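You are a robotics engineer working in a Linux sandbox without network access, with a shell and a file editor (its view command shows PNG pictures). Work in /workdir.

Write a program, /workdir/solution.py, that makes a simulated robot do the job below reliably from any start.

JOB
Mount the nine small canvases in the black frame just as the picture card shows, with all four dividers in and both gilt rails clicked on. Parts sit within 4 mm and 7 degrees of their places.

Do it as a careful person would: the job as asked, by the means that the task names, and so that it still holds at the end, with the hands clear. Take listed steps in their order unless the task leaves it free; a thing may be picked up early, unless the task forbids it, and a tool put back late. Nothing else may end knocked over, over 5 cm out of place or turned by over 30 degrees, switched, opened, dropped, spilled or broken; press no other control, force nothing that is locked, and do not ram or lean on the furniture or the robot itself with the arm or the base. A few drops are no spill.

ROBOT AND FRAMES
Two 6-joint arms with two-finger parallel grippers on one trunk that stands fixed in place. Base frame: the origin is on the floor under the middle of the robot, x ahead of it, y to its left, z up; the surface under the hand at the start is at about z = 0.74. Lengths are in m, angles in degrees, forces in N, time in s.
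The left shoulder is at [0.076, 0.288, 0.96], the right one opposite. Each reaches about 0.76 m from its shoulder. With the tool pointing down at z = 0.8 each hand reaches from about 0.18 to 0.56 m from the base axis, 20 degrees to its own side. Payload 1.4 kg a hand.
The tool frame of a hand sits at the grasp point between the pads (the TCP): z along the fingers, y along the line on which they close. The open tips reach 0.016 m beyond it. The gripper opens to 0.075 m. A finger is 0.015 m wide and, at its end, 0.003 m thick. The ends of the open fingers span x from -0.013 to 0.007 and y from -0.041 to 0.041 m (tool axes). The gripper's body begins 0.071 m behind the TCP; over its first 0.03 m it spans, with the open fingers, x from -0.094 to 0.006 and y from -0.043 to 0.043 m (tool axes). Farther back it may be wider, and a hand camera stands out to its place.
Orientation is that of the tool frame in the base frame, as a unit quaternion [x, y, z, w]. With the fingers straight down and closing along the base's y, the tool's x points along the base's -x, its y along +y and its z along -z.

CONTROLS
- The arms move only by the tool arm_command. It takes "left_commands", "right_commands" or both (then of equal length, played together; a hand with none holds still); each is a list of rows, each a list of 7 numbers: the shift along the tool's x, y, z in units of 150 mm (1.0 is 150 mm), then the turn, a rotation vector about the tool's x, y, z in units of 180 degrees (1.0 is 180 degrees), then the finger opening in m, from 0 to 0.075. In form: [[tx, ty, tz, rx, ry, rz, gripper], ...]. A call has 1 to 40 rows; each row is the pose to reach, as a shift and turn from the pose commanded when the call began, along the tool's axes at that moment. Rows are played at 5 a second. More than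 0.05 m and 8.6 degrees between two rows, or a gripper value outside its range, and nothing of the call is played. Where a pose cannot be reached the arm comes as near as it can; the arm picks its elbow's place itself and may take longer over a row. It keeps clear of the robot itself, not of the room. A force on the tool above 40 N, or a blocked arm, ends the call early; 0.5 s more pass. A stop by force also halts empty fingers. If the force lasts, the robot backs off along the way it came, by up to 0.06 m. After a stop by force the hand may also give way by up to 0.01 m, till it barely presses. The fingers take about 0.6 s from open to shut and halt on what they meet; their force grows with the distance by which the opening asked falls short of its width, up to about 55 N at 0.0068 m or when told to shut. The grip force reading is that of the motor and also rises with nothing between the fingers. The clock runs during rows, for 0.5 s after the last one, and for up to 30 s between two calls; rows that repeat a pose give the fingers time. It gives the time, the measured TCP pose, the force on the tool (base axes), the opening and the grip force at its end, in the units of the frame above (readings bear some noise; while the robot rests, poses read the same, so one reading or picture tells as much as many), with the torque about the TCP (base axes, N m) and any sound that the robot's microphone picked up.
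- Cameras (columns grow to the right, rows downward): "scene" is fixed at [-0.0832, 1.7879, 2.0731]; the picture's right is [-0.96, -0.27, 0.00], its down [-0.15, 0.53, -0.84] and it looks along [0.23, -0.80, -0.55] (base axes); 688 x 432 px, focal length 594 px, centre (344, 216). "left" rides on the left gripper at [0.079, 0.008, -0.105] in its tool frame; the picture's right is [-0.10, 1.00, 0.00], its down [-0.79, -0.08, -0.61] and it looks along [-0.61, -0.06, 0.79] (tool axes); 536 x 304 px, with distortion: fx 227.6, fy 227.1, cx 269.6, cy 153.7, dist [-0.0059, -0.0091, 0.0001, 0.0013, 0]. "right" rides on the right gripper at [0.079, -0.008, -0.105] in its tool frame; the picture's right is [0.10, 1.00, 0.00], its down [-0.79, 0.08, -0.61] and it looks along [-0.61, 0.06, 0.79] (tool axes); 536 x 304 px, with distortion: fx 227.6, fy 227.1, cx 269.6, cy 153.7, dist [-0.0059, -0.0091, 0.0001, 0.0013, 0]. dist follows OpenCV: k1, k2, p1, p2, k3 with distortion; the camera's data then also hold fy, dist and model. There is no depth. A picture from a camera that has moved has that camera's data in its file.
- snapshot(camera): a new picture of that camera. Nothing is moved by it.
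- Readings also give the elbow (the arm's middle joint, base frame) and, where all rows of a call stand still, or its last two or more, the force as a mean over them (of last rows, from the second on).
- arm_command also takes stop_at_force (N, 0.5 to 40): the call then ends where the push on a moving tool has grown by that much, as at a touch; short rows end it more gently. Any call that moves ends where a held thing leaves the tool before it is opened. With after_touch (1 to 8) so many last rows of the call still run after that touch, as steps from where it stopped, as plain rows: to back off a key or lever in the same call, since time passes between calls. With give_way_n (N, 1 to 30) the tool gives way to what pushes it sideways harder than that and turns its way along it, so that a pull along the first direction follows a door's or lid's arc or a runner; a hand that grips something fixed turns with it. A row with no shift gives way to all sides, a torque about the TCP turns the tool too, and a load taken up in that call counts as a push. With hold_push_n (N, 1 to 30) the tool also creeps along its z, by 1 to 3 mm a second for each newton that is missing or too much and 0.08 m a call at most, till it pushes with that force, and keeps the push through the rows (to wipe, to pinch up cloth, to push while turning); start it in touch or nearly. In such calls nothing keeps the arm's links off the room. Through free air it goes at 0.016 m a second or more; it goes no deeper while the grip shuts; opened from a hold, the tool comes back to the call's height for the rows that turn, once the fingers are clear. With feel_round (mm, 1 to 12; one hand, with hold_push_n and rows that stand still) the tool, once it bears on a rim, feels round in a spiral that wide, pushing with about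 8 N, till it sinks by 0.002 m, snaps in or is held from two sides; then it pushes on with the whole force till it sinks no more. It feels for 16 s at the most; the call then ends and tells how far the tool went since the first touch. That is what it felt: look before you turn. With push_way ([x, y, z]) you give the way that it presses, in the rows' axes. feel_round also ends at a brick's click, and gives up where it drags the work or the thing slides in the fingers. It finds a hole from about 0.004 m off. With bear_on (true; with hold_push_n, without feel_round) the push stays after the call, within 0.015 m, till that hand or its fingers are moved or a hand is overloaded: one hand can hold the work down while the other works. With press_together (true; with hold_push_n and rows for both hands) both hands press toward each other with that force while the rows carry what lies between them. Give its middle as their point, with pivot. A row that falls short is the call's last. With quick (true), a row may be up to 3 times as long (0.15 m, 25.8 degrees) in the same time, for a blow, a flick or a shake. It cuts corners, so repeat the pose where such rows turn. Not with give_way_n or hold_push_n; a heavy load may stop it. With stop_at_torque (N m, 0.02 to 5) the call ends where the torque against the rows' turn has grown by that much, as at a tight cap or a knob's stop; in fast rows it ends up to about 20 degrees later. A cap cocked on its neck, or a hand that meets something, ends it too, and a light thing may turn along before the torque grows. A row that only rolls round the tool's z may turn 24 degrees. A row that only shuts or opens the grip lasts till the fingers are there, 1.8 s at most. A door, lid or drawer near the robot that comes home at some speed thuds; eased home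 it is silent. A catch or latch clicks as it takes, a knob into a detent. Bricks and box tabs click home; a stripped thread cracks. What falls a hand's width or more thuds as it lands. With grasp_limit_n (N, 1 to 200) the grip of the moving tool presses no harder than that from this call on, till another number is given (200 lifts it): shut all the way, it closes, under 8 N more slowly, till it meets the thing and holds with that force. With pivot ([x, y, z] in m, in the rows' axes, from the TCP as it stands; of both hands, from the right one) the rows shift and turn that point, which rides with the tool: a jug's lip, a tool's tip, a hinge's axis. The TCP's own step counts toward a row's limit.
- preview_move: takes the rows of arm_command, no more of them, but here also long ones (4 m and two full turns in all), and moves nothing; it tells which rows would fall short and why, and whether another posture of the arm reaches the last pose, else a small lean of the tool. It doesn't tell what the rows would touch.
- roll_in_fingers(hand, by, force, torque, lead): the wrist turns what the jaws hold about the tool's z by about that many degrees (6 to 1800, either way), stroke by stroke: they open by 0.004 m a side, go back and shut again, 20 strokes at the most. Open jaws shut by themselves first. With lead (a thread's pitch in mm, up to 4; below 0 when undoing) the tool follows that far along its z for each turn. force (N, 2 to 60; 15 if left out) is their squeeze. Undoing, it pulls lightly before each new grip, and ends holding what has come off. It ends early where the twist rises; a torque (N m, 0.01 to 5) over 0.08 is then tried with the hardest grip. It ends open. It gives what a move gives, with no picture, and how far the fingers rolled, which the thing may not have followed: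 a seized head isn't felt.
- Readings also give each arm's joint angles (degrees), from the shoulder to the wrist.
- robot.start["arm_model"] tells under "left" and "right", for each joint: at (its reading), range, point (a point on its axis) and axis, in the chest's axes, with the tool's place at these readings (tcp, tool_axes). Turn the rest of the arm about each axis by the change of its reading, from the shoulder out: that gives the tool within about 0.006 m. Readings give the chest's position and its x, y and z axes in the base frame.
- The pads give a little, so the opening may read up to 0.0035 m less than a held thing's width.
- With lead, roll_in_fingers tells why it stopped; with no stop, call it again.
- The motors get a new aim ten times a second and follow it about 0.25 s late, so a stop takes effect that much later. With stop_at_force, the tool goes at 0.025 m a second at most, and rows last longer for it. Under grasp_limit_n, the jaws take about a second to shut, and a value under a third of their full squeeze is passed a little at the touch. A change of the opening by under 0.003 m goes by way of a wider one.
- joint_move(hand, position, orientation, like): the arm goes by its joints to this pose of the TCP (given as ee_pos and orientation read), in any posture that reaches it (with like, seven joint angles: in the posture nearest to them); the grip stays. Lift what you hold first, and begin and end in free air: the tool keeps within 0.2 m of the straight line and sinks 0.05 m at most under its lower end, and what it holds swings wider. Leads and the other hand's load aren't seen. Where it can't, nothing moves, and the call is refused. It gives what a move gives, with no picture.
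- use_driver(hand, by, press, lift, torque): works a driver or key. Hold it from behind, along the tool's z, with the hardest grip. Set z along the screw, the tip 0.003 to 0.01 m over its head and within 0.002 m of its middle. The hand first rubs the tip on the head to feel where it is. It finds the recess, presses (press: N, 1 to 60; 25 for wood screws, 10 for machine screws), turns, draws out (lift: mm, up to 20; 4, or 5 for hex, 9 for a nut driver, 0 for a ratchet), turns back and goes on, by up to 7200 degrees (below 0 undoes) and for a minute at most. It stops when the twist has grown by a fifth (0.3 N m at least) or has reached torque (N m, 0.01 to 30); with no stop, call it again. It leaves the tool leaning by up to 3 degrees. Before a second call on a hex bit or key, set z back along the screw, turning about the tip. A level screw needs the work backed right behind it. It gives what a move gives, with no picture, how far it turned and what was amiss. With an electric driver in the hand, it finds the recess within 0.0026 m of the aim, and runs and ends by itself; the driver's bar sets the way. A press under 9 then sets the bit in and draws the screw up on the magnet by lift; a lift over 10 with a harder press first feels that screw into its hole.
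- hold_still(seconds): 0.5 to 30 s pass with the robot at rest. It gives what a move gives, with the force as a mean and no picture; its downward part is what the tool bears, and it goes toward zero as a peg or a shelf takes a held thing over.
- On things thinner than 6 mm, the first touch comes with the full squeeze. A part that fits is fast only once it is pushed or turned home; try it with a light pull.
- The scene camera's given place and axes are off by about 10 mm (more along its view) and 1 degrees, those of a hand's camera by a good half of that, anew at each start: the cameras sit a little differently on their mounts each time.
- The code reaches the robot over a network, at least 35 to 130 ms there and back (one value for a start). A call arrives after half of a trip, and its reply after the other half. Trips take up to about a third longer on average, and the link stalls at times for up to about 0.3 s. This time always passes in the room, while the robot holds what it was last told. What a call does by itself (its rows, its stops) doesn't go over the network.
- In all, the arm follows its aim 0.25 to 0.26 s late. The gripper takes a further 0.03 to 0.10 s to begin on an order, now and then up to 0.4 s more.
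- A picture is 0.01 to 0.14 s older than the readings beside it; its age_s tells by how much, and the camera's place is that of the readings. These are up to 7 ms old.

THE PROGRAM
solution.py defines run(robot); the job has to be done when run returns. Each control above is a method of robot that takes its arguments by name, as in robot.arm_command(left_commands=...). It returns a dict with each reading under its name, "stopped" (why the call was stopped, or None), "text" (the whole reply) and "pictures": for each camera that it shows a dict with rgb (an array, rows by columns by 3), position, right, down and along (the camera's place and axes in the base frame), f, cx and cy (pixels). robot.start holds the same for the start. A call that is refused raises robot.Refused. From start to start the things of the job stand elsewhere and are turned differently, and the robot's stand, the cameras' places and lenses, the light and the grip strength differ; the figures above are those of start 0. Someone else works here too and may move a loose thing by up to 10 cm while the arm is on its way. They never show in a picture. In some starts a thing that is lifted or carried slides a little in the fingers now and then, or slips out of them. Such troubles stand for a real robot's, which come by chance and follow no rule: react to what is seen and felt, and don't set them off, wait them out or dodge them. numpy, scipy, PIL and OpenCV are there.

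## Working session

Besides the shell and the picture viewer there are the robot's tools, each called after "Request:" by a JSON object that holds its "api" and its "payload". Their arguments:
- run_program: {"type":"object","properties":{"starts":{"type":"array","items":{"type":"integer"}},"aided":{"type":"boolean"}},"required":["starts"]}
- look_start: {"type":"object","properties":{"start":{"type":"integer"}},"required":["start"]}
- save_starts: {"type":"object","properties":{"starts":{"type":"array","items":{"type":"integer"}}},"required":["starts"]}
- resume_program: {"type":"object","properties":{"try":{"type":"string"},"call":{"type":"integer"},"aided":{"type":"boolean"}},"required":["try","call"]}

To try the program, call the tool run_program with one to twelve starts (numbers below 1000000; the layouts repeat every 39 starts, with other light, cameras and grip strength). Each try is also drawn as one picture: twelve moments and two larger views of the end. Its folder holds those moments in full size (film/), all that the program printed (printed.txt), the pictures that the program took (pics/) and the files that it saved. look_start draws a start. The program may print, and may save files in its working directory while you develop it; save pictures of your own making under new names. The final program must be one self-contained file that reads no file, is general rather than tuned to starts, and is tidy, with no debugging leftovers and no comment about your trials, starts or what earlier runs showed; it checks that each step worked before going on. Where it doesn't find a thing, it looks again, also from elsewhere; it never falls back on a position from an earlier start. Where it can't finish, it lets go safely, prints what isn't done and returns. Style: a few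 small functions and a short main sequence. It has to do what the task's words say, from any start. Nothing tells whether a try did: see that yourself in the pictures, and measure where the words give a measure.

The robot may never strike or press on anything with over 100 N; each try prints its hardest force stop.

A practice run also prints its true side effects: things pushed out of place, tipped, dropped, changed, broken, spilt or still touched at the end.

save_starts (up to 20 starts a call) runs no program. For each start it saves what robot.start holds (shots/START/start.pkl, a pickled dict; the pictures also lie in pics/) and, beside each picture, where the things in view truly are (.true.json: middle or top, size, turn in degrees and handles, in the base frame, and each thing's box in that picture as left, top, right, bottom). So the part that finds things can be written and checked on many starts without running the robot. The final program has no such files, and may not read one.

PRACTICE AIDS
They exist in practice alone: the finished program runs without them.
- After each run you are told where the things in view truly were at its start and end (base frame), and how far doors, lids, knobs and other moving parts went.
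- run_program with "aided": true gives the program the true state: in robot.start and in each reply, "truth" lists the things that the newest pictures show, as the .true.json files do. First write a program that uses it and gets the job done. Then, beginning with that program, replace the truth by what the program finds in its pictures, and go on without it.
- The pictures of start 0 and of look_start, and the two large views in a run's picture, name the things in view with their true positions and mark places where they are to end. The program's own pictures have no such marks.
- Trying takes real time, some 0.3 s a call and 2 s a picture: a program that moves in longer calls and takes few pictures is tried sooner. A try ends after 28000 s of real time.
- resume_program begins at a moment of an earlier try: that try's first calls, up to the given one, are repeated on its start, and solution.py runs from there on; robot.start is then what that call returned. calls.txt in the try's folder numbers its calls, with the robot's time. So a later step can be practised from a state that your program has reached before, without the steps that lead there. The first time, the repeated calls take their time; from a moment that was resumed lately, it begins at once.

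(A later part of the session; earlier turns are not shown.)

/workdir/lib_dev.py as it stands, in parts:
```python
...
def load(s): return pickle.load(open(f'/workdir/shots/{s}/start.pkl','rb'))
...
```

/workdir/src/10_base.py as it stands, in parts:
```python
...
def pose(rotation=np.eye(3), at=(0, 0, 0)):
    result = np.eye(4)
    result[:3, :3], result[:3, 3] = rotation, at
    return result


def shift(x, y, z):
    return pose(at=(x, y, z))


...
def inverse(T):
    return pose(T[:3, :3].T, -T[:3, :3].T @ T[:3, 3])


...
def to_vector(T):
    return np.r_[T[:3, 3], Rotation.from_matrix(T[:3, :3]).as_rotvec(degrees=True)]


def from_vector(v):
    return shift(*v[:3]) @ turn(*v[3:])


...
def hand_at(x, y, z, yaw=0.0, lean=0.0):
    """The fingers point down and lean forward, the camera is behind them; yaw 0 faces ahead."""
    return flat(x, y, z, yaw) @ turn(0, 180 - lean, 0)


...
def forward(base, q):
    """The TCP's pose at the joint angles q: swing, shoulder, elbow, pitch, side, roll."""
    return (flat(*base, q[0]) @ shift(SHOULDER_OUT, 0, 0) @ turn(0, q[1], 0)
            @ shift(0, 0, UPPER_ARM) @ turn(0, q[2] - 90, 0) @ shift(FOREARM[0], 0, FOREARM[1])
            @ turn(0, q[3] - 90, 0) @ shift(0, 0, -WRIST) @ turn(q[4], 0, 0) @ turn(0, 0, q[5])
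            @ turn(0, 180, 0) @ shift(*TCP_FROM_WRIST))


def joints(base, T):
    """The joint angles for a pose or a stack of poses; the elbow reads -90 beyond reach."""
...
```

View /workdir/v/a.png

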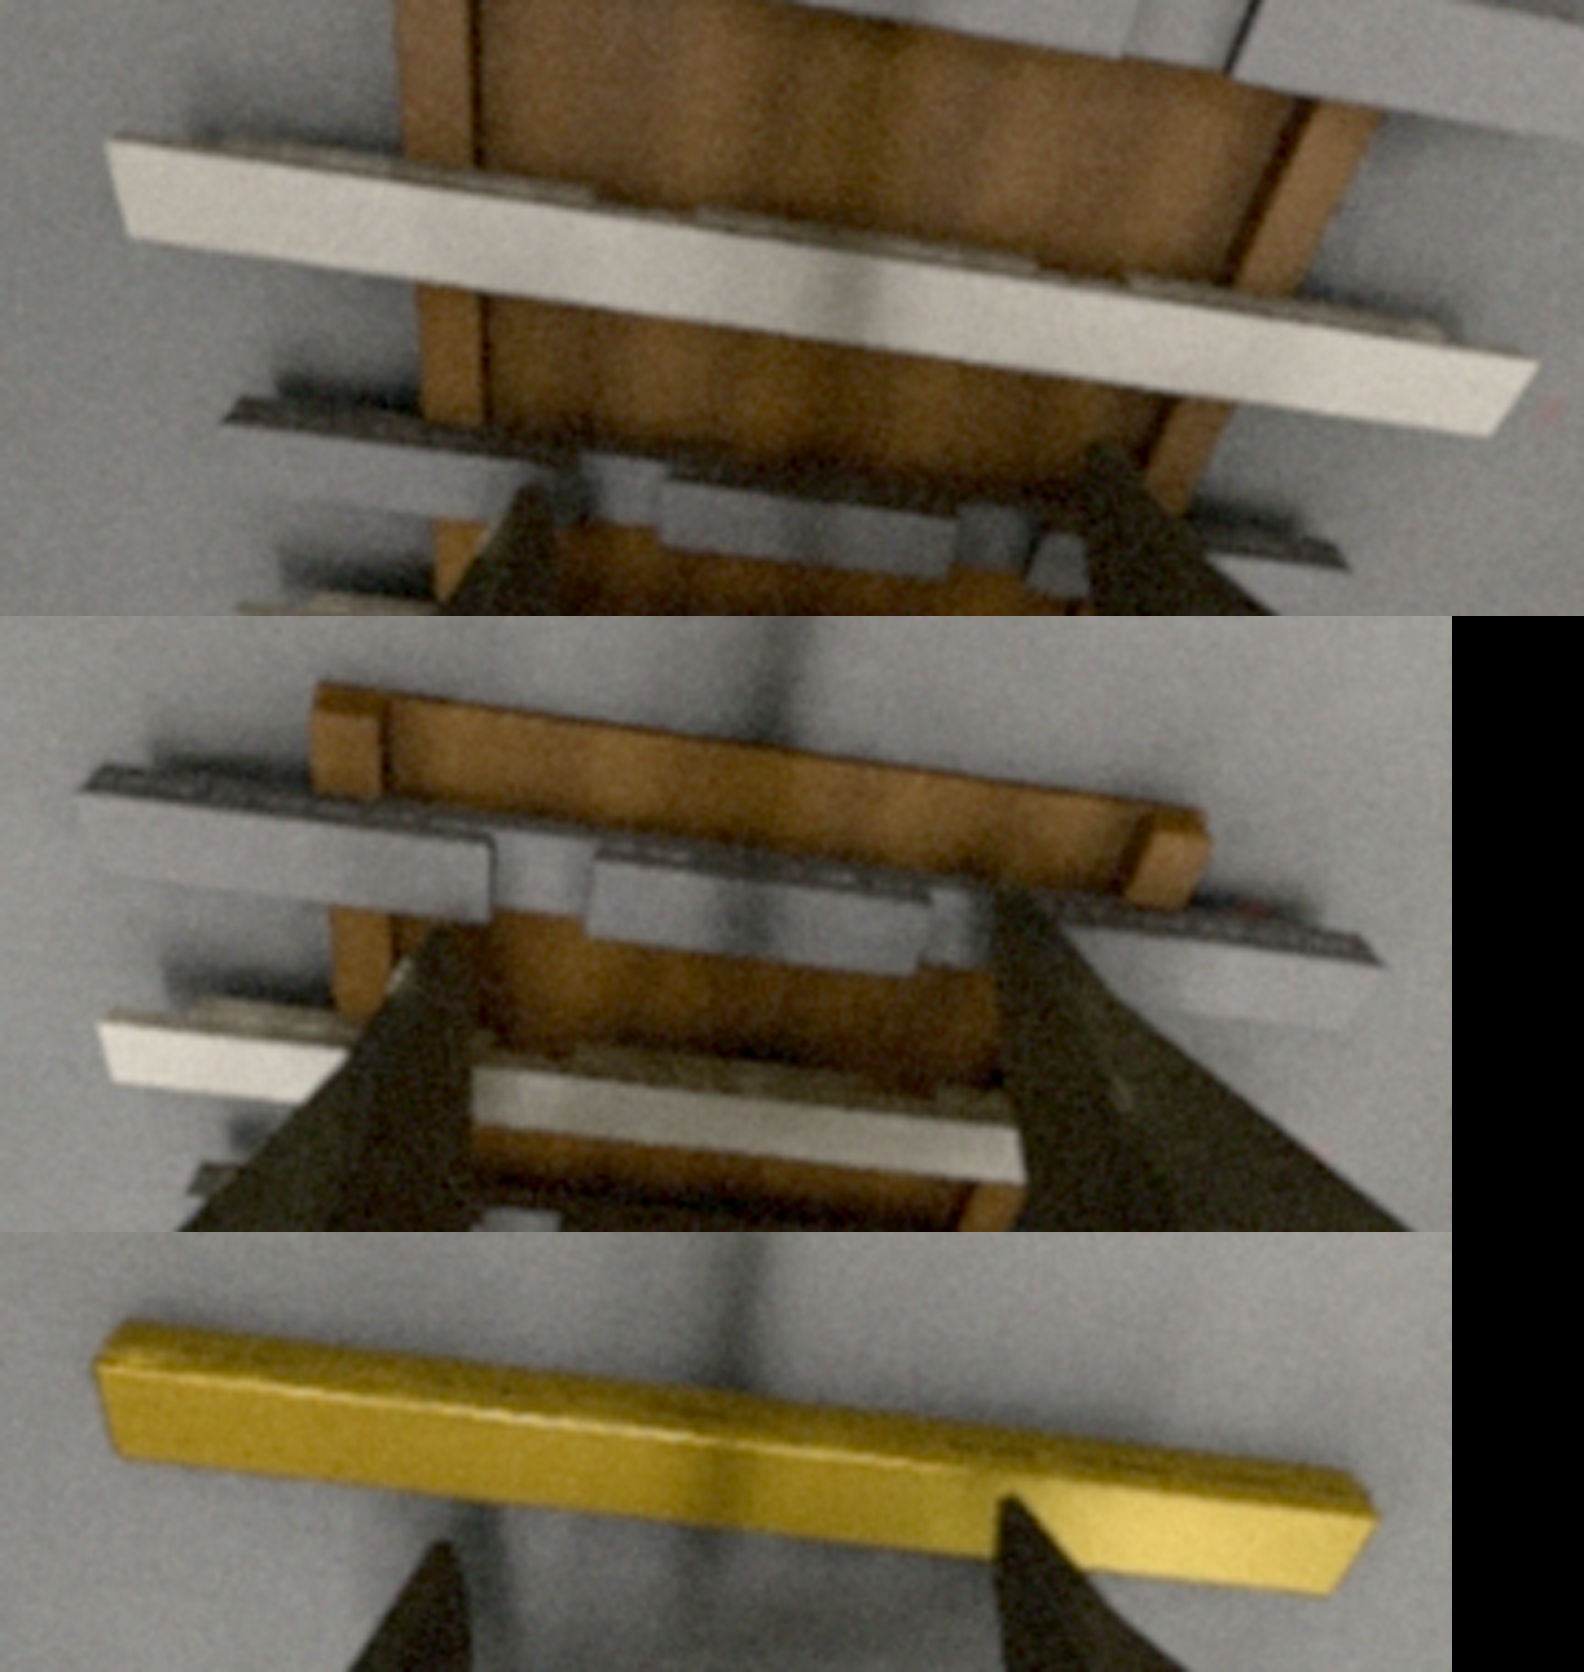

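View /workdir/v/b.png

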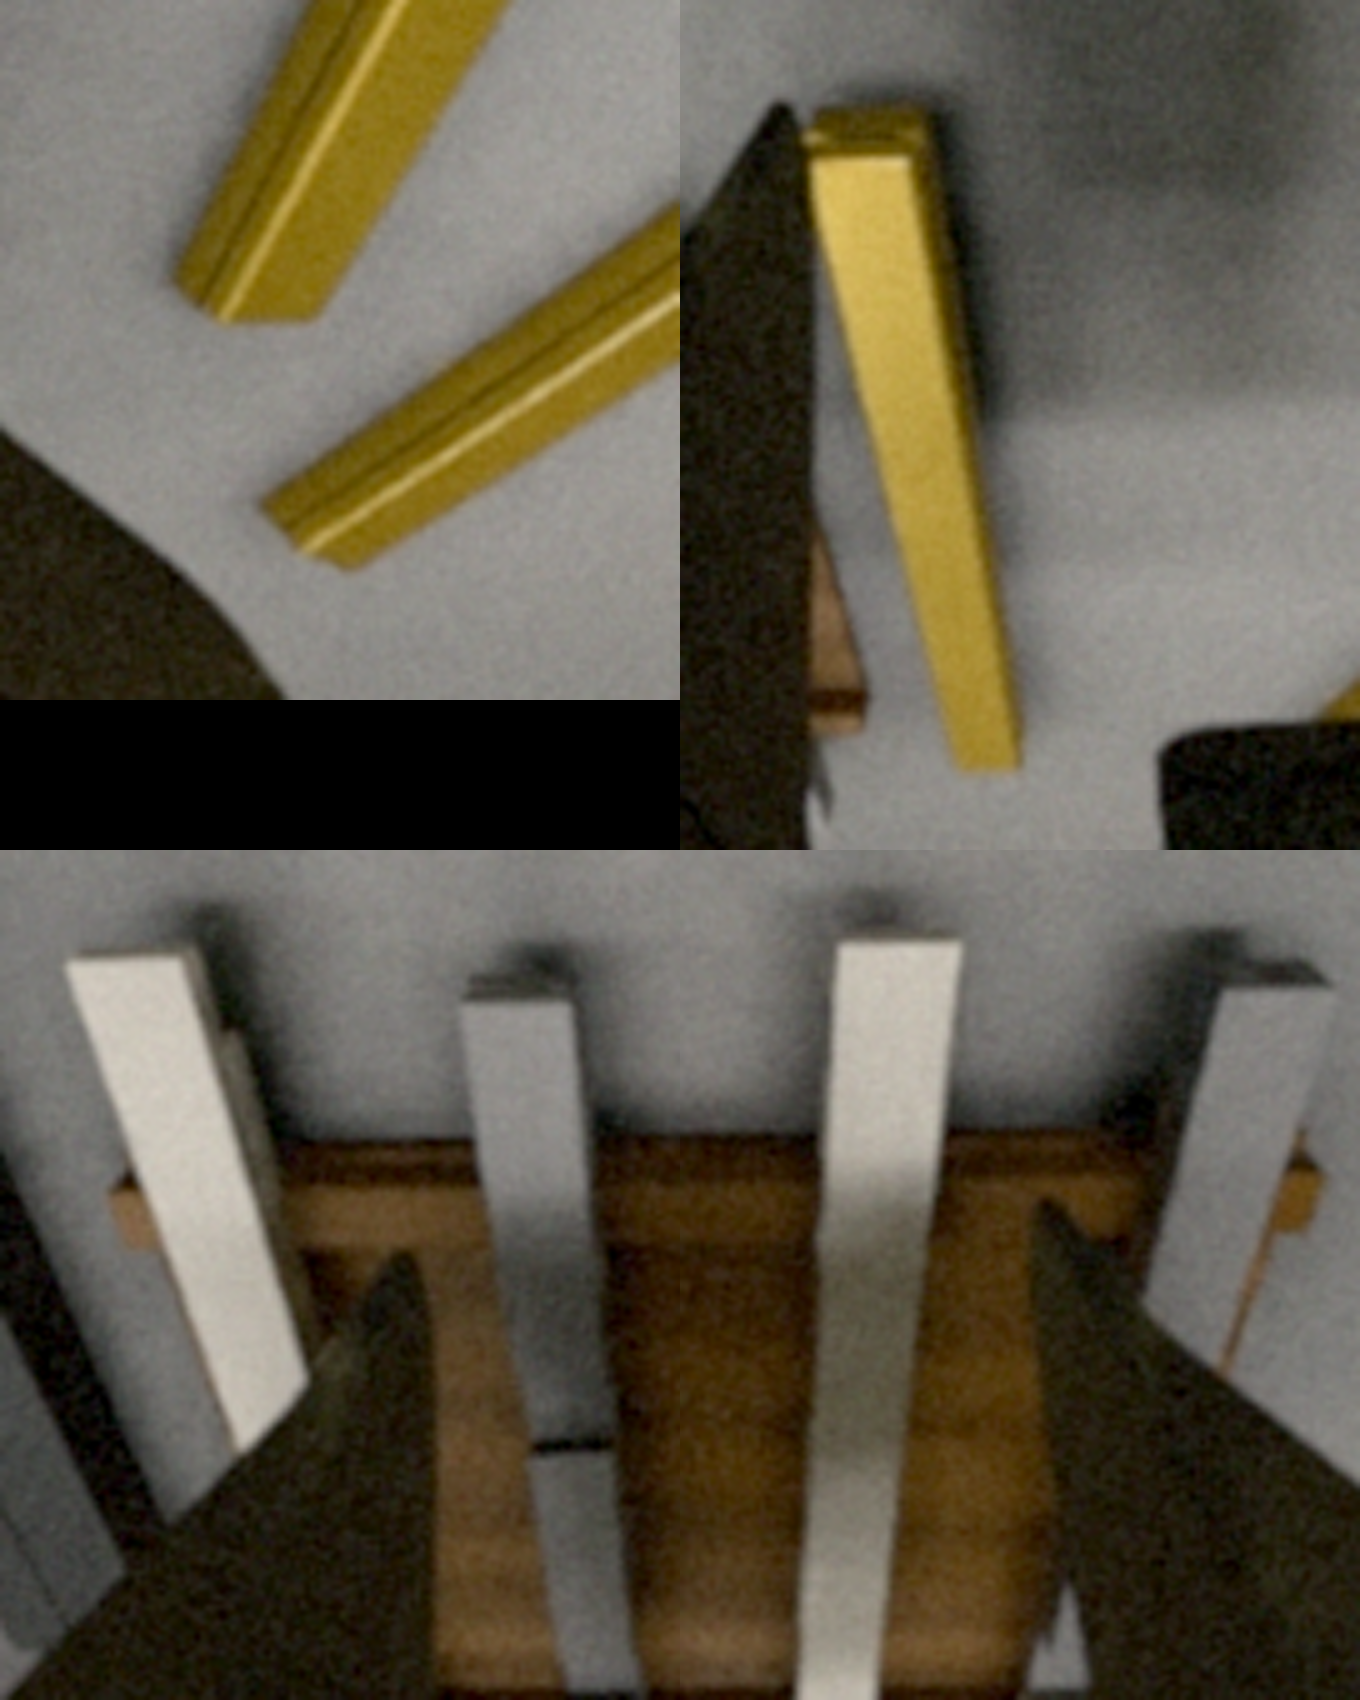

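```bash
cd /workdir && cat > t8.py <<'E'
import pickle,numpy as np
exec(open('src/10_base.py').read())
np.set_printoptions(suppress=True,linewidth=200,precision=2)
base=np.array([.06,.3,.96])
for s in (11,23,37):
    L=pickle.load(open(f'runs/006_start{s}/log.pkl','rb')); E=[];TA=[]
    for l in L:
        r=l['r']; T=pose(Rotation.from_quat(r['left_orientation']).as_matrix(),r['left_ee_pos']); q=joints(base,T)
        J=np.array([np.r_[(forward(base,q+e*.01)-T)[:3,3],np.radians(to_vector(forward(base,q+e*.01)@inverse(T))[3:])]/np.radians(.01) for e in np.eye(6)]).T
        tau=J.T@np.r_[r['left_contact_force'],r['left_torque']]
        qc=l['q'][[0,1,3,4,5,6]]; qr=np.array(r['left_joint angles'])[[0,1,3,4,5,6]]
        E.append(qr-qc); TA.append(tau)
    E=np.array(E);TA=np.array(TA)
    print(s,'err sd',E.std(0),'mean',E.mean(0),'tau sd',TA.std(0),TA.mean(0))
    print('  k',np.array([np.polyfit(np.radians(E[:,j]),TA[:,j],1)[0] for j in range(6)]),'corr',np.array([np.corrcoef(E[:,j],TA[:,j])[0,1] for j in range(6)]))
    if s==23:
        print(np.c_[E,TA][:33]); print(L[3]['r']['text'])
E
python3 t8.py
```

```text
11 err sd [0.16 0.31 0.21 0.23 0.21 0.21] mean [-0.05 -0.02  0.12 -0.05 -0.03 -0.02] tau sd [0.29 0.56 1.2  0.86 0.11 0.11] [-0.03  0.07  0.07  0.03 -0.   -0.01]
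  k [-31.02  27.35  29.57  67.63   2.46   2.52] corr [-0.3   0.27  0.09  0.32  0.08  0.08]
23 err sd [0.15 0.3  0.29 0.27 0.12 0.19] mean [ 0.01  0.04 -0.06  0.04  0.06  0.03] tau sd [0.34 0.71 1.39 1.13 0.1  0.17] [-0.1   0.07  0.12  0.08 -0.02 -0.  ]
  k [-20.95  20.99  -4.83  52.67   0.    -0.91] corr [-0.16  0.15 -0.02  0.22  0.   -0.02]
[[-0.01 -0.33  0.08  0.05  0.    0.09 -0.23 -0.36 -0.24 -0.05 -0.14  0.03]
 [-0.36 -0.38  0.33 -0.2  -0.05 -0.06 -0.98  1.5   3.36  2.79 -0.2  -0.34]
 [-0.11 -0.53  0.38 -0.45  0.1  -0.01 -0.08  0.62  1.66  1.44  0.06 -0.23]
 [-0.06 -0.48  0.03 -0.1   0.05 -0.06  0.52 -0.49 -1.4  -1.23  0.17  0.17]
 [-0.21 -0.13 -0.22  0.15 -0.1  -0.21  0.14 -0.27 -0.08  0.08  0.06 -0.02]
 [-0.16 -0.28 -0.17 -0.1   0.05 -0.16  0.18 -0.51  0.21  0.58  0.04 -0.1 ]
 [-0.21 -0.03 -0.42  0.15  0.   -0.21  0.45 -1.16 -1.91 -1.37  0.06  0.24]
 [-0.26 -0.08 -0.27 -0.   -0.15 -0.26 -0.14 -0.86 -1.04 -0.62 -0.12  0.07]
 [-0.11 -0.23 -0.22 -0.15  0.   -0.21  0.56 -1.2  -2.61 -2.09  0.13  0.26]
 [-0.06  0.02 -0.27  0.3   0.15 -0.06 -0.19  1.42  2.74  2.14  0.05 -0.33]
 [-0.21 -0.03  0.18 -0.05  0.1   0.09  0.27 -0.39 -1.71 -1.62  0.01  0.29]
 [ 0.04  0.12  0.03  0.1  -0.05  0.14 -0.3   0.73  0.92  0.53 -0.01 -0.04]
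 [ 0.09  0.27 -0.22  0.45  0.2   0.29 -0.37  0.34  0.62  0.46 -0.12 -0.02]
 [ 0.14  0.22  0.23 -0.    0.15  0.44 -0.47  0.31  0.88  0.76 -0.14 -0.04]
 [ 0.19  0.37 -0.52  0.55  0.3   0.49 -0.69  1.35  1.88  1.25 -0.14 -0.12]
 [ 0.14  0.52 -0.47  0.6   0.15  0.44 -0.89  1.27  2.85  2.37 -0.2  -0.27]
 [ 0.29 -0.03  0.38 -0.35  0.3   0.09  0.2  -1.29 -3.19 -2.71 -0.09  0.42]
 [ 0.14  0.32 -0.07  0.1   0.05  0.04 -0.46  0.46  0.95  0.72 -0.1  -0.06]
 [ 0.29  0.37 -0.42  0.45  0.2   0.19 -0.11  0.49  0.75  0.52  0.01 -0.06]
 [ 0.24  0.42 -0.37  0.4   0.15  0.14  0.64 -0.73 -2.05 -1.82  0.11  0.24]
 [ 0.09  0.27  0.18 -0.15  0.    0.09  0.12 -0.37 -0.8  -0.67  0.01  0.16]
 [ 0.14  0.22  0.03 -0.2   0.05  0.14 -0.38 -0.52 -1.13 -0.95 -0.14  0.18]
 [ 0.29  0.47 -0.32  0.45  0.2   0.29 -0.21  0.38  0.29  0.1  -0.06  0.06]
 [ 0.14  0.42  0.03 -0.    0.15  0.24 -0.14 -0.   -0.39 -0.42 -0.07  0.13]
 [ 0.09  0.17  0.48 -0.25  0.1   0.39 -0.42  0.98  1.09  0.6  -0.09 -0.01]
 [ 0.04  0.02  0.33 -0.2   0.05  0.14 -0.32  1.91  3.16  2.33  0.04 -0.33]
 [-0.11 -0.23  0.68 -0.65 -0.1  -0.01 -0.37 -0.43 -0.99 -0.83 -0.18  0.15]
 [-0.06 -0.28  0.23 -0.1   0.05 -0.06 -0.22 -0.13  0.03  0.11 -0.07 -0.05]
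 [-0.21 -0.33  0.18 -0.15 -0.2  -0.11 -0.28  0.32  0.82  0.71 -0.04 -0.09]
 [-0.16 -0.48  0.03 -0.2  -0.05 -0.16 -0.13 -0.82 -0.02  0.47 -0.05 -0.08]
 [-0.11 -0.33  0.08 -0.15  0.1  -0.21 -0.01 -0.08  0.61  0.72  0.01 -0.13]
 [-0.06 -0.08 -0.17  0.2   0.15 -0.16  0.05  1.57  3.32  2.7   0.13 -0.48]
 [-0.11 -0.33  0.48 -0.45 -0.1  -0.21  0.5  -0.57 -1.17 -0.93  0.13  0.1 ]]
time_s: 7.6
left_ee_pos: [0.3045, -0.0831, 0.8086]
left_orientation: [0.0, 1.0, 0.008, 0.0]
left_contact_force: [3.7, -3.7, -0.6]
left_torque: [0.04, 0.0, 0.01]
left_finger_gap: 0.0
left_grip_force: 36.8
left_joint angles: [53.2, 55.6, 0.0, 62.1, 63.1, 90.5, 53.2]
left_elbow: [0.202, 0.11, 1.109]
right_ee_pos: [0.2988, -0.3497, 0.9508]
right_orientation: [0.001, 1.0, 0.001, -0.002]
right_contact_force: [-1.0, 1.1, -1.0]
right_torque: [-0.01, 0.05, -0.04]
right_finger_gap: 0.0
right_grip_force: 36.7
right_joint angles: [-10.0, 3.9, 0.0, 107.2, 69.1, 89.9, -9.9]
right_elbow: [0.0971, -0.3069, 1.2231]
left joints allow a turn about the tool's z of: [180.0, -60.0]
chest position: [-0.0, 0.0002, 0.96]
chest axes: [[1.0, 0.0, 0.0], [0.0, 1.0, 0.0], [0.0, 0.0, 1.0]]
37 err sd [0.17 0.4  0.39 0.32 0.21 0.23] mean [-0.04  0.19 -0.24  0.15  0.01 -0.04] tau sd [0.24 0.78 1.43 1.14 0.09 0.18] [-0.05  0.1   0.11  0.07 -0.01 -0.01]
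  k [-14.25  46.   -37.56  39.56   3.17   0.11] corr [-0.17  0.41 -0.18  0.19  0.12  0.  ]
```

```bash
cd /workdir && cat > solution.py <<'E'
exec(open('/workdir/src/10_base.py').read())
import pickle
LOG=[]
def run(robot):
    h='left'; base=np.array([.06,.3,.96])
    rd=lambda r:pose(Rotation.from_quat(r[h+'_orientation']).as_matrix(),r[h+'_ee_pos'])
    st=dict(cmd=rd(robot.start))
    def play(Ts,tag,g=0.0,**kw):
        rows=[list(to_vector(inverse(st['cmd'])@T)/([.15]*3+[180]*3))+[g] for T in Ts]
        r=robot.arm_command(left_commands=rows,**kw); st['cmd']=Ts[-1]
        LOG.append(dict(tag=tag,cmd=Ts[-1],read=rd(r),r={k:v for k,v in r.items() if k not in('pictures','truth')})); return r
    def line(A,B,n): v=to_vector(inverse(A)@B); return [A@from_vector(v*k/n) for k in range(1,n+1)]
    P=hand_at(.44,.12,.86)
    play(line(st['cmd'],P,12),'go')
    for k in range(6): play([P],'zero')
    for k in range(3): play([P]*8,'zero8')
    for ax,nm in ((2,'z'),(0,'x'),(1,'y')):
        for k in list(range(0,-12,-1))+list(range(-12,1)):
            play([shift(*(np.eye(3)[ax]*k*.0007))@P],nm)
    rs=np.random.RandomState(0); q0=joints(base,P)
    dz=joints(base,shift(0,0,.01)@P)-q0; sg=np.where(np.abs(dz)>.05,np.sign(dz),1); print(dz)
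    for mode in ('uni','uni_slow','down','plain'):
        for k in range(8):
            q=q0+rs.randn(6)*.3; T=forward(base,q); away=[forward(base,q+rs.randn(6))]*2
            if mode=='uni': play(away+[forward(base,q+sg*a) for a in (1.5,1.5,1.2,.9,.6,.3,0,0)],mode)
            if mode=='uni_slow': play(away+[forward(base,q+sg*a) for a in np.r_[1.5,1.5,np.linspace(1.5,0,20),0]],mode)
            if mode=='down': play(away+[shift(0,0,a)@T for a in np.r_[.015,.015,np.linspace(.015,0,10),0]],mode)
            if mode=='plain': play(away+[T]*10,mode)
    pickle.dump(LOG,open('log.pkl','wb'))
E
```

```text
(no output)
```

Request:
{"api": "run_program", "payload": {"starts": [23], "aided": true}}

```text
start 23: the program ran to its end; ended at 188 s after 117 calls; force stops 0; side effects: none; picture: runs/007_start23/film.png
truly, at the start (base frame, m): floater frame middle [0.388, -0.085, 0.751], turned -90.0 degrees; short divider middle [0.383, 0.218, 0.757], turned -91.0 degrees; long divider middle [0.382, 0.174, 0.757], turned -91.0 degrees; short divider middle [0.381, 0.13, 0.757], turned -91.0 degrees; long divider middle [0.38, 0.086, 0.757], turned -91.0 degrees; moon canvas middle [0.608, -0.274, 0.751], turned 115.0 degrees; cloud canvas middle [0.266, -0.512, 0.751], turned 58.0 degrees; bird canvas middle [0.4, -0.255, 0.751], turned 71.0 degrees; mountain canvas middle [0.47, -0.498, 0.751], turned -155.0 degrees; sun canvas middle [0.298, -0.27, 0.751], turned 18.0 degrees; barn canvas middle [0.406, -0.402, 0.751], turned -173.0 degrees; lake canvas middle [0.213, -0.305, 0.751], turned -142.0 degrees; tree canvas middle [0.513, -0.307, 0.751], turned 153.0 degrees; field canvas middle [0.212, -0.201, 0.751], turned -126.0 degrees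; gilt rail middle [0.369, 0.275, 0.747], turned -89.0 degrees; gilt rail middle [0.536, 0.375, 0.747], turned -104.0 degrees
truly, at the end (base frame, m): floater frame middle [0.388, -0.085, 0.751], turned -90.0 degrees; short divider middle [0.383, 0.218, 0.757], turned -91.0 degrees; long divider middle [0.382, 0.174, 0.757], turned -91.0 degrees; short divider middle [0.381, 0.13, 0.757], turned -91.0 degrees; long divider middle [0.38, 0.086, 0.757], turned -91.0 degrees; moon canvas middle [0.608, -0.274, 0.751], turned 115.0 degrees; cloud canvas middle [0.266, -0.512, 0.751], turned 58.0 degrees; bird canvas middle [0.4, -0.255, 0.751], turned 71.0 degrees; mountain canvas middle [0.47, -0.498, 0.751], turned -155.0 degrees; sun canvas middle [0.298, -0.27, 0.751], turned 18.0 degrees; barn canvas middle [0.406, -0.402, 0.751], turned -173.0 degrees; lake canvas middle [0.213, -0.305, 0.751], turned -142.0 degrees; tree canvas middle [0.513, -0.307, 0.751], turned 153.0 degrees; field canvas middle [0.212, -0.201, 0.751], turned -126.0 degrees; gilt rail middle [0.369, 0.275, 0.747], turned -89.0 degrees; gilt rail middle [0.536, 0.375, 0.747], turned -104.0 degrees
[ 0.         -0.40198496 -1.58630158  1.98828655  0.          0.        ]
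```

```bash
cd /workdir && cat > t8.py <<'E'
import pickle,numpy as np,sys
exec(open('src/10_base.py').read())
np.set_printoptions(suppress=True,linewidth=200,precision=2)
base=np.array([.06,.3,.96])
L=pickle.load(open(sys.argv[1]+'/log.pkl','rb'))
for l in L:
    qr=np.array(l['r']['left_joint angles'])[[0,1,3,4,5,6]]; qc=joints(base,l['cmd'])
    print(l['tag'][:5].ljust(5),'%.1f'%l['r']['time_s'],' '.join('%5.1f'%v for v in (l['read']-l['cmd'])[:3,3]*1000),'|',' '.join('%5.1f'%v for v in qr-qc),'|',*l['r']['left_contact_force'])
E
python3 t8.py runs/007_start23
```

```text
go    3.0  -1.9  -0.2   0.8 |  46.2  -0.4   0.4  -0.1  90.4   0.5 | -6.3 2.9 -1.0
zero  3.7  -1.8  -0.3   1.0 |  46.2  -0.4   0.4  -0.1  90.4   0.5 | -3.2 1.6 -0.2
zero  4.5  -1.8  -0.3   1.0 |  46.2  -0.4   0.4  -0.1  90.4   0.5 | -2.2 -0.3 0.2
zero  5.2  -1.7  -0.3   1.0 |  46.2  -0.4   0.4  -0.1  90.4   0.5 | -2.2 0.7 -1.0
zero  6.0  -1.7  -0.3   1.0 |  46.2  -0.4   0.4  -0.1  90.4   0.5 | -3.0 1.0 0.3
zero  6.7  -1.7  -0.2   1.0 |  46.2  -0.4   0.4  -0.1  90.4   0.5 | -2.5 1.1 0.6
zero  7.5  -1.7  -0.2   1.0 |  46.2  -0.4   0.4  -0.1  90.4   0.5 | -2.4 0.4 0.2
zero8 9.7  -1.6  -0.2   1.0 |  46.2  -0.4   0.4  -0.1  90.4   0.5 | -1.3 0.3 -0.2
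zero8 11.8  -1.6  -0.2   1.0 |  46.2  -0.4   0.4  -0.1  90.4   0.5 | -1.7 0.6 0.8
zero8 14.0  -1.5  -0.2   1.0 |  46.2  -0.4   0.4  -0.1  90.4   0.5 | -0.9 0.4 -0.1
z     14.7  -1.5  -0.2   1.0 |  46.2  -0.4   0.4  -0.1  90.4   0.5 | -1.8 0.2 -0.5
z     15.5  -0.9  -0.2   1.5 |  46.2  -0.4   0.3  -0.0  90.4   0.5 | -0.7 -0.2 0.7
z     16.2  -0.9  -0.2   2.3 |  46.2  -0.4   0.2   0.1  90.4   0.5 | -1.1 0.6 0.4
z     17.0  -0.1  -0.6   2.7 |  46.2  -0.5   0.2  -0.0  90.4   0.4 | 0.6 -1.2 0.7
z     17.8  -0.1  -0.6   3.4 |  46.2  -0.5   0.1   0.1  90.4   0.4 | 0.1 -0.1 0.6
z     18.5   0.0  -0.4   3.1 |  46.2  -0.4   0.0   0.1  90.4   0.4 | -0.5 -0.5 1.3
z     19.3   0.4  -0.6   3.3 |  46.2  -0.5   0.0  -0.0  90.4   0.4 | 5.8 -2.9 0.7
z     20.0   0.6  -0.8   3.3 |  46.2  -0.5   0.0   0.0  90.4   0.4 | 0.0 -0.4 0.3
z     20.8   0.6  -0.8   4.0 |  46.2  -0.5  -0.1   0.1  90.4   0.4 | 0.8 0.5 0.6
z     21.6   0.8  -0.9   4.4 |  46.2  -0.6  -0.1   0.2  90.4   0.4 | -0.5 0.3 0.2
z     22.3   0.8  -1.0   3.7 |  46.2  -0.5  -0.1   0.1  90.4   0.4 | -0.1 -0.8 0.1
z     23.1   0.8  -1.0   4.4 |  46.2  -0.6  -0.2   0.1  90.4   0.4 | 0.7 0.0 0.8
z     23.8   0.9  -1.1   4.1 |  46.2  -0.5  -0.1   0.1  90.4   0.4 | 0.1 -0.4 0.4
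z     24.6   0.9  -1.0   3.4 |  46.2  -0.5   0.0  -0.1  90.4   0.4 | -0.5 -0.2 1.4
z     25.3   0.9  -1.0   2.7 |  46.2  -0.4   0.0  -0.1  90.4   0.4 | -1.5 0.8 -0.1
z     26.1   0.9  -0.9   2.3 |  46.2  -0.5   0.1  -0.2  90.4   0.4 | 5.6 -2.8 0.7
z     26.9   0.4  -0.5   1.6 |  46.2  -0.3   0.2  -0.3  90.4   0.4 | -2.6 0.5 0.3
z     27.6   0.5  -0.5   0.9 |  46.2  -0.3   0.3  -0.4  90.4   0.4 | -2.1 0.1 0.0
z     28.4   0.2  -0.4   0.4 |  46.2  -0.4   0.4  -0.4  90.4   0.4 | -1.0 -0.4 -0.1
z     29.1   0.2  -0.4  -0.4 |  46.2  -0.3   0.5  -0.6  90.4   0.4 | -1.3 -0.2 1.1
z     29.9   0.1  -0.4   0.5 |  46.0  -0.1   0.1  -0.1  90.1   0.2 | -7.3 1.7 -0.4
z     30.6   0.3  -0.8   0.2 |  46.1  -0.2   0.2  -0.3  90.1   0.2 | 0.5 -0.3 -0.4
z     31.4   0.3  -0.7  -0.6 |  46.1  -0.1   0.3  -0.5  90.1   0.2 | -0.1 -0.4 -0.1
z     32.1  -0.3  -0.4  -1.1 |  46.1  -0.1   0.4  -0.4  90.1   0.2 | -1.1 0.6 -0.1
z     32.9  -0.7  -0.3  -0.9 |  46.1  -0.1   0.4  -0.3  90.1   0.2 | -0.8 1.0 -0.7
x     33.7  -0.7  -0.3  -0.9 |  46.1  -0.1   0.4  -0.3  90.1   0.2 | -1.8 0.9 0.2
x     34.4   0.1  -0.4  -0.8 |  46.1   0.1   0.1  -0.2  90.1   0.2 | 1.5 -0.9 0.2
x     35.2   0.5   0.0  -1.1 |  46.2   0.3  -0.1  -0.1  90.1   0.1 | 2.4 -1.7 -1.1
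x     36.0   1.1   0.0  -1.2 |  46.2   0.4  -0.4   0.0  90.1   0.1 | 2.1 -0.8 0.5
x     36.8   0.4   0.3  -1.6 |  46.2   0.5  -0.4   0.2  90.1   0.2 | 3.1 -0.4 -0.1
x     37.5   0.3   0.2  -2.1 |  46.4   0.6  -0.5   0.3  90.1   0.1 | 1.8 -1.5 -0.2
x     38.3  -0.4   0.6  -2.1 |  46.4   0.4  -0.2   0.1  90.1   0.1 | 9.8 -3.3 0.5
x     39.0   0.0   0.6  -2.5 |  46.4   0.6  -0.5   0.3  90.1   0.1 | 1.6 -1.2 0.7
x     39.8   0.0   1.0  -2.2 |  46.5   0.5  -0.4   0.3  90.1   0.0 | 1.9 -1.3 0.7
x     40.6  -0.6   1.3  -3.2 |  46.5   0.4  -0.1   0.1  90.1  -0.0 | 4.3 -0.9 -0.7
x     41.3  -0.3   1.2  -2.9 |  46.5   0.5  -0.1   0.1  90.1  -0.0 | 2.6 -1.6 -0.1
x     42.1   0.1   1.2  -2.6 |  46.7   0.6  -0.3   0.3  90.1  -0.1 | 3.3 -1.4 0.2
x     42.8  -1.1   1.4  -1.8 |  46.7   0.2   0.1   0.2  90.1  -0.1 | 4.3 -2.5 0.9
x     43.6  -1.7   1.8  -2.0 |  46.7   0.1   0.3   0.1  90.1  -0.1 | -0.3 0.4 -0.1
x     44.3  -0.8   1.3  -0.9 |  46.6   0.0   0.3  -0.1  90.1  -0.0 | -1.0 0.7 -0.2
x     45.1  -0.1   0.9   0.0 |  46.5  -0.2   0.2  -0.1  90.1  -0.0 | -2.4 1.0 -0.1
x     45.9  -0.1   0.9   0.8 |  46.5  -0.3   0.3  -0.2  90.1   0.0 | -1.8 0.9 -0.6
x     46.6   0.3   0.7   1.1 |  46.4  -0.4   0.3  -0.2  90.1   0.1 | -2.3 1.1 -0.3
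x     47.4   0.5  -0.6   1.5 |  46.5  -0.3   0.1  -0.2  90.1   0.1 | 3.5 -1.0 0.1
x     48.1   0.3   0.7   1.4 |  46.3  -0.3   0.2  -0.2  90.1   0.1 | -3.9 1.2 -1.2
x     48.9  -0.4   0.5   1.5 |  46.2  -0.5   0.5  -0.3  90.1   0.2 | -3.5 1.2 -0.5
x     49.6   0.2  -0.2   0.4 |  46.2  -0.3   0.3  -0.4  90.1   0.2 | -2.1 1.2 0.3
x     50.4   0.0  -0.2   0.7 |  46.2  -0.4   0.4  -0.4  90.1   0.2 | -2.7 0.4 0.0
x     51.1   0.0  -0.1   1.5 |  46.0  -0.4   0.3  -0.2  90.1   0.3 | -6.5 2.1 -1.4
x     51.9   0.1  -0.1   0.9 |  46.0  -0.3   0.3  -0.3  90.1   0.2 | -9.2 3.2 -0.8
y     52.7  -0.3  -0.4   1.3 |  46.0  -0.4   0.3  -0.3  90.1   0.2 | -2.7 1.2 0.7
y     53.4   0.6  -0.1   1.1 |  46.2  -0.4   0.3  -0.2  90.1   0.1 | -4.3 1.2 -1.1
y     54.2   0.4   0.3   1.2 |  46.3  -0.4   0.4  -0.3  90.1   0.0 | -2.6 0.4 -0.7
y     54.9   0.7   0.3   1.6 |  46.4  -0.3   0.0  -0.1  90.1   0.1 | -3.2 2.3 -0.2
y     55.7   0.9   1.0   1.6 |  46.5  -0.4   0.2  -0.2  90.1  -0.0 | -2.4 1.7 -1.0
y     56.4   0.6   0.8   1.1 |  46.7  -0.4   0.3  -0.2  90.1  -0.1 | -4.5 2.1 -0.4
y     57.2   0.6   1.7   1.3 |  46.8  -0.4   0.4  -0.3  90.1  -0.2 | -2.6 1.1 0.4
y     58.0   0.7   1.9   1.6 |  46.9  -0.4   0.4  -0.3  90.1  -0.2 | -2.9 1.1 0.5
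y     58.7   1.1   2.3   1.2 |  46.9  -0.4   0.3  -0.3  90.1  -0.2 | -3.5 1.4 0.1
y     59.5   0.8   1.8   1.2 |  47.2  -0.5   0.4  -0.4  90.1  -0.1 | -2.7 1.8 -0.3
y     60.2   1.1   2.2   2.1 |  47.3  -0.4   0.3  -0.2  90.1  -0.2 | -2.0 0.6 -0.8
y     61.0   0.9   1.9   2.0 |  47.5  -0.5   0.4  -0.3  90.1  -0.2 | -2.5 1.1 0.1
y     61.7   0.6   1.0   1.8 |  47.8  -0.5   0.5  -0.3  90.1  -0.1 | -2.4 1.7 -1.2
y     62.5   0.8   0.6   1.8 |  47.7  -0.4   0.3  -0.3  90.1  -0.1 | -3.3 2.2 0.7
y     63.2   1.3   0.3   1.9 |  47.5  -0.4   0.2  -0.2  90.1   0.0 | 4.2 -2.2 0.8
y     64.0   1.0  -0.4   1.6 |  47.4  -0.3   0.0  -0.2  90.1   0.1 | -0.1 0.6 0.8
y     64.8   1.2  -0.6   1.6 |  47.2  -0.2  -0.1  -0.1  90.1   0.2 | -1.0 0.8 0.2
y     65.5   1.3  -0.5   1.9 |  47.2  -0.2  -0.2   0.0  90.1   0.2 | 5.7 -2.3 0.7
y     66.3   1.0  -1.3   1.6 |  47.1  -0.0  -0.4   0.1  90.1   0.3 | -0.1 -0.4 0.2
y     67.0   0.6  -1.1   0.5 |  46.9   0.0  -0.2   0.1  90.1   0.2 | 0.6 -0.5 0.2
y     67.8   0.6  -1.5   0.7 |  46.8   0.1  -0.3   0.1  90.1   0.3 | -0.1 0.0 -0.4
y     68.5  -0.5  -1.0  -0.1 |  46.6   0.1  -0.2   0.2  90.1   0.3 | 1.8 -1.9 -0.3
y     69.3   0.1  -0.4  -0.3 |  46.4   0.3  -0.3   0.2  90.1   0.2 | 1.7 -1.6 -0.2
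y     70.1   0.0  -1.2  -0.3 |  46.3   0.3  -0.4   0.3  90.1   0.3 | 2.1 -1.9 -0.1
y     70.8  -0.4  -1.3  -1.5 |  46.2   0.3  -0.3   0.1  90.1   0.4 | 1.4 -1.1 0.4
uni   73.4   1.9   1.8   3.8 |  44.7  -0.3  -0.5   0.4  90.3   0.1 | 4.3 -1.5 1.2
uni   75.9   1.2   1.1   2.9 |  45.4  -0.4   0.1   0.0  90.3   0.5 | 0.0 -0.3 0.8
uni   78.5   2.0   1.3   4.0 |  44.4  -0.3  -0.4   0.3  90.2   0.4 | 0.5 -0.3 1.1
uni   81.0   1.2   2.1   2.9 |  44.9  -0.3  -0.0   0.1  90.1   0.4 | 0.8 -0.6 1.2
uni   83.6   0.9   2.0   2.5 |  46.7  -0.4   0.0   0.1  90.2   0.3 | -3.0 1.6 0.0
uni   86.2   0.3   1.7   1.3 |  46.3  -0.3   0.1   0.1  90.3   0.4 | -5.9 1.6 -0.8
uni   88.7   0.8   1.4   2.9 |  45.2  -0.3  -0.1   0.3  90.2   0.4 | -2.2 0.8 0.5
uni   91.3   0.0   1.6   2.0 |  45.0  -0.7   0.6  -0.3  90.1   0.1 | -1.8 0.9 -0.3
uni_s 97.0   1.2   1.7   2.4 |  45.8  -0.3  -0.0   0.1  90.3   0.2 | -2.0 1.5 -0.6
uni_s 102.6   0.0   1.5   1.1 |  44.6  -0.2   0.2   0.1  90.1   0.1 | -4.0 1.5 0.0
uni_s 108.2   0.6   1.8   1.4 |  45.6  -0.2  -0.1   0.3  90.1   0.0 | -3.1 1.6 -0.2
uni_s 113.7   1.6   2.0   2.1 |  46.1  -0.4   0.1  -0.1  90.1  -0.0 | 0.2 0.4 0.4
uni_s 119.3   1.6   1.7   2.5 |  44.4  -0.4   0.0   0.0  90.3   0.2 | 0.9 0.1 -0.3
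uni_s 124.8   1.1   1.5   1.7 |  45.2  -0.2  -0.1   0.1  90.2   0.1 | -0.1 1.4 0.6
uni_s 130.4   0.3   1.5   1.4 |  45.0  -0.4   0.4  -0.1  89.9  -0.1 | 0.3 0.7 1.7
uni_s 136.0   1.1   0.6   2.1 |  46.0  -0.3  -0.1   0.0  90.0   0.4 | 0.8 -0.4 0.6
down  139.5   0.2   1.3   0.9 |  45.9  -0.0  -0.1   0.2  90.2   0.1 | 0.4 -0.5 -0.4
down  143.1   0.8   1.1   1.8 |  45.5  -0.3   0.0   0.1  90.0  -0.1 | 3.4 -1.0 0.1
down  146.7   0.6   0.4   3.2 |  45.9  -0.4  -0.0   0.2  90.1   0.0 | 0.2 -0.2 1.2
down  150.2  -0.3  -0.4   2.4 |  46.5  -0.3  -0.0   0.2  90.0   0.1 | 0.6 -0.5 0.4
down  153.8  -0.4   1.4   0.6 |  46.3  -0.2   0.2   0.1  90.2  -0.1 | -0.2 0.0 -0.2
down  157.3  -0.8  -0.8   1.6 |  46.1  -0.3   0.2  -0.1  90.0   0.0 | 0.4 -0.5 0.7
down  161.0   0.4   1.2   3.1 |  47.0  -0.6   0.3  -0.1  89.8  -0.2 | 4.5 -1.5 1.7
down  164.6  -0.9  -1.3   1.6 |  45.9  -0.4   0.4  -0.3  89.8   0.2 | -0.3 -0.8 -0.5
plain 167.5  -3.0  -0.2  -3.9 |  45.7   0.4   0.3   0.1  89.8   0.1 | -0.7 0.5 -0.5
plain 170.5  -1.3  -1.4   2.7 |  47.0  -0.7   0.5  -0.1  90.0  -0.1 | -2.3 1.5 -0.6
plain 173.4   0.2  -1.0   0.1 |  46.8   0.1  -0.2   0.1  90.2  -0.0 | 0.1 -1.8 -1.2
plain 176.4   0.5   1.2   0.9 |  46.4  -0.4   0.4  -0.3  89.9   0.0 | -2.9 1.5 1.1
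plain 179.3   0.1  -3.0   3.5 |  47.3  -0.7   0.3  -0.4  89.9   0.1 | 0.1 -1.4 0.8
plain 182.3  -1.7  -0.7  -0.6 |  45.7  -0.4   0.9  -0.5  89.9   0.2 | -1.1 0.5 -0.1
plain 185.2   0.7  -0.4   1.0 |  45.7  -0.3   0.2  -0.4  90.1  -0.4 | -0.9 0.1 -0.4
plain 188.3  -0.2  -1.5  -1.0 |  45.7   0.2  -0.1  -0.1  89.7  -0.1 | 1.2 -0.4 -0.5
```

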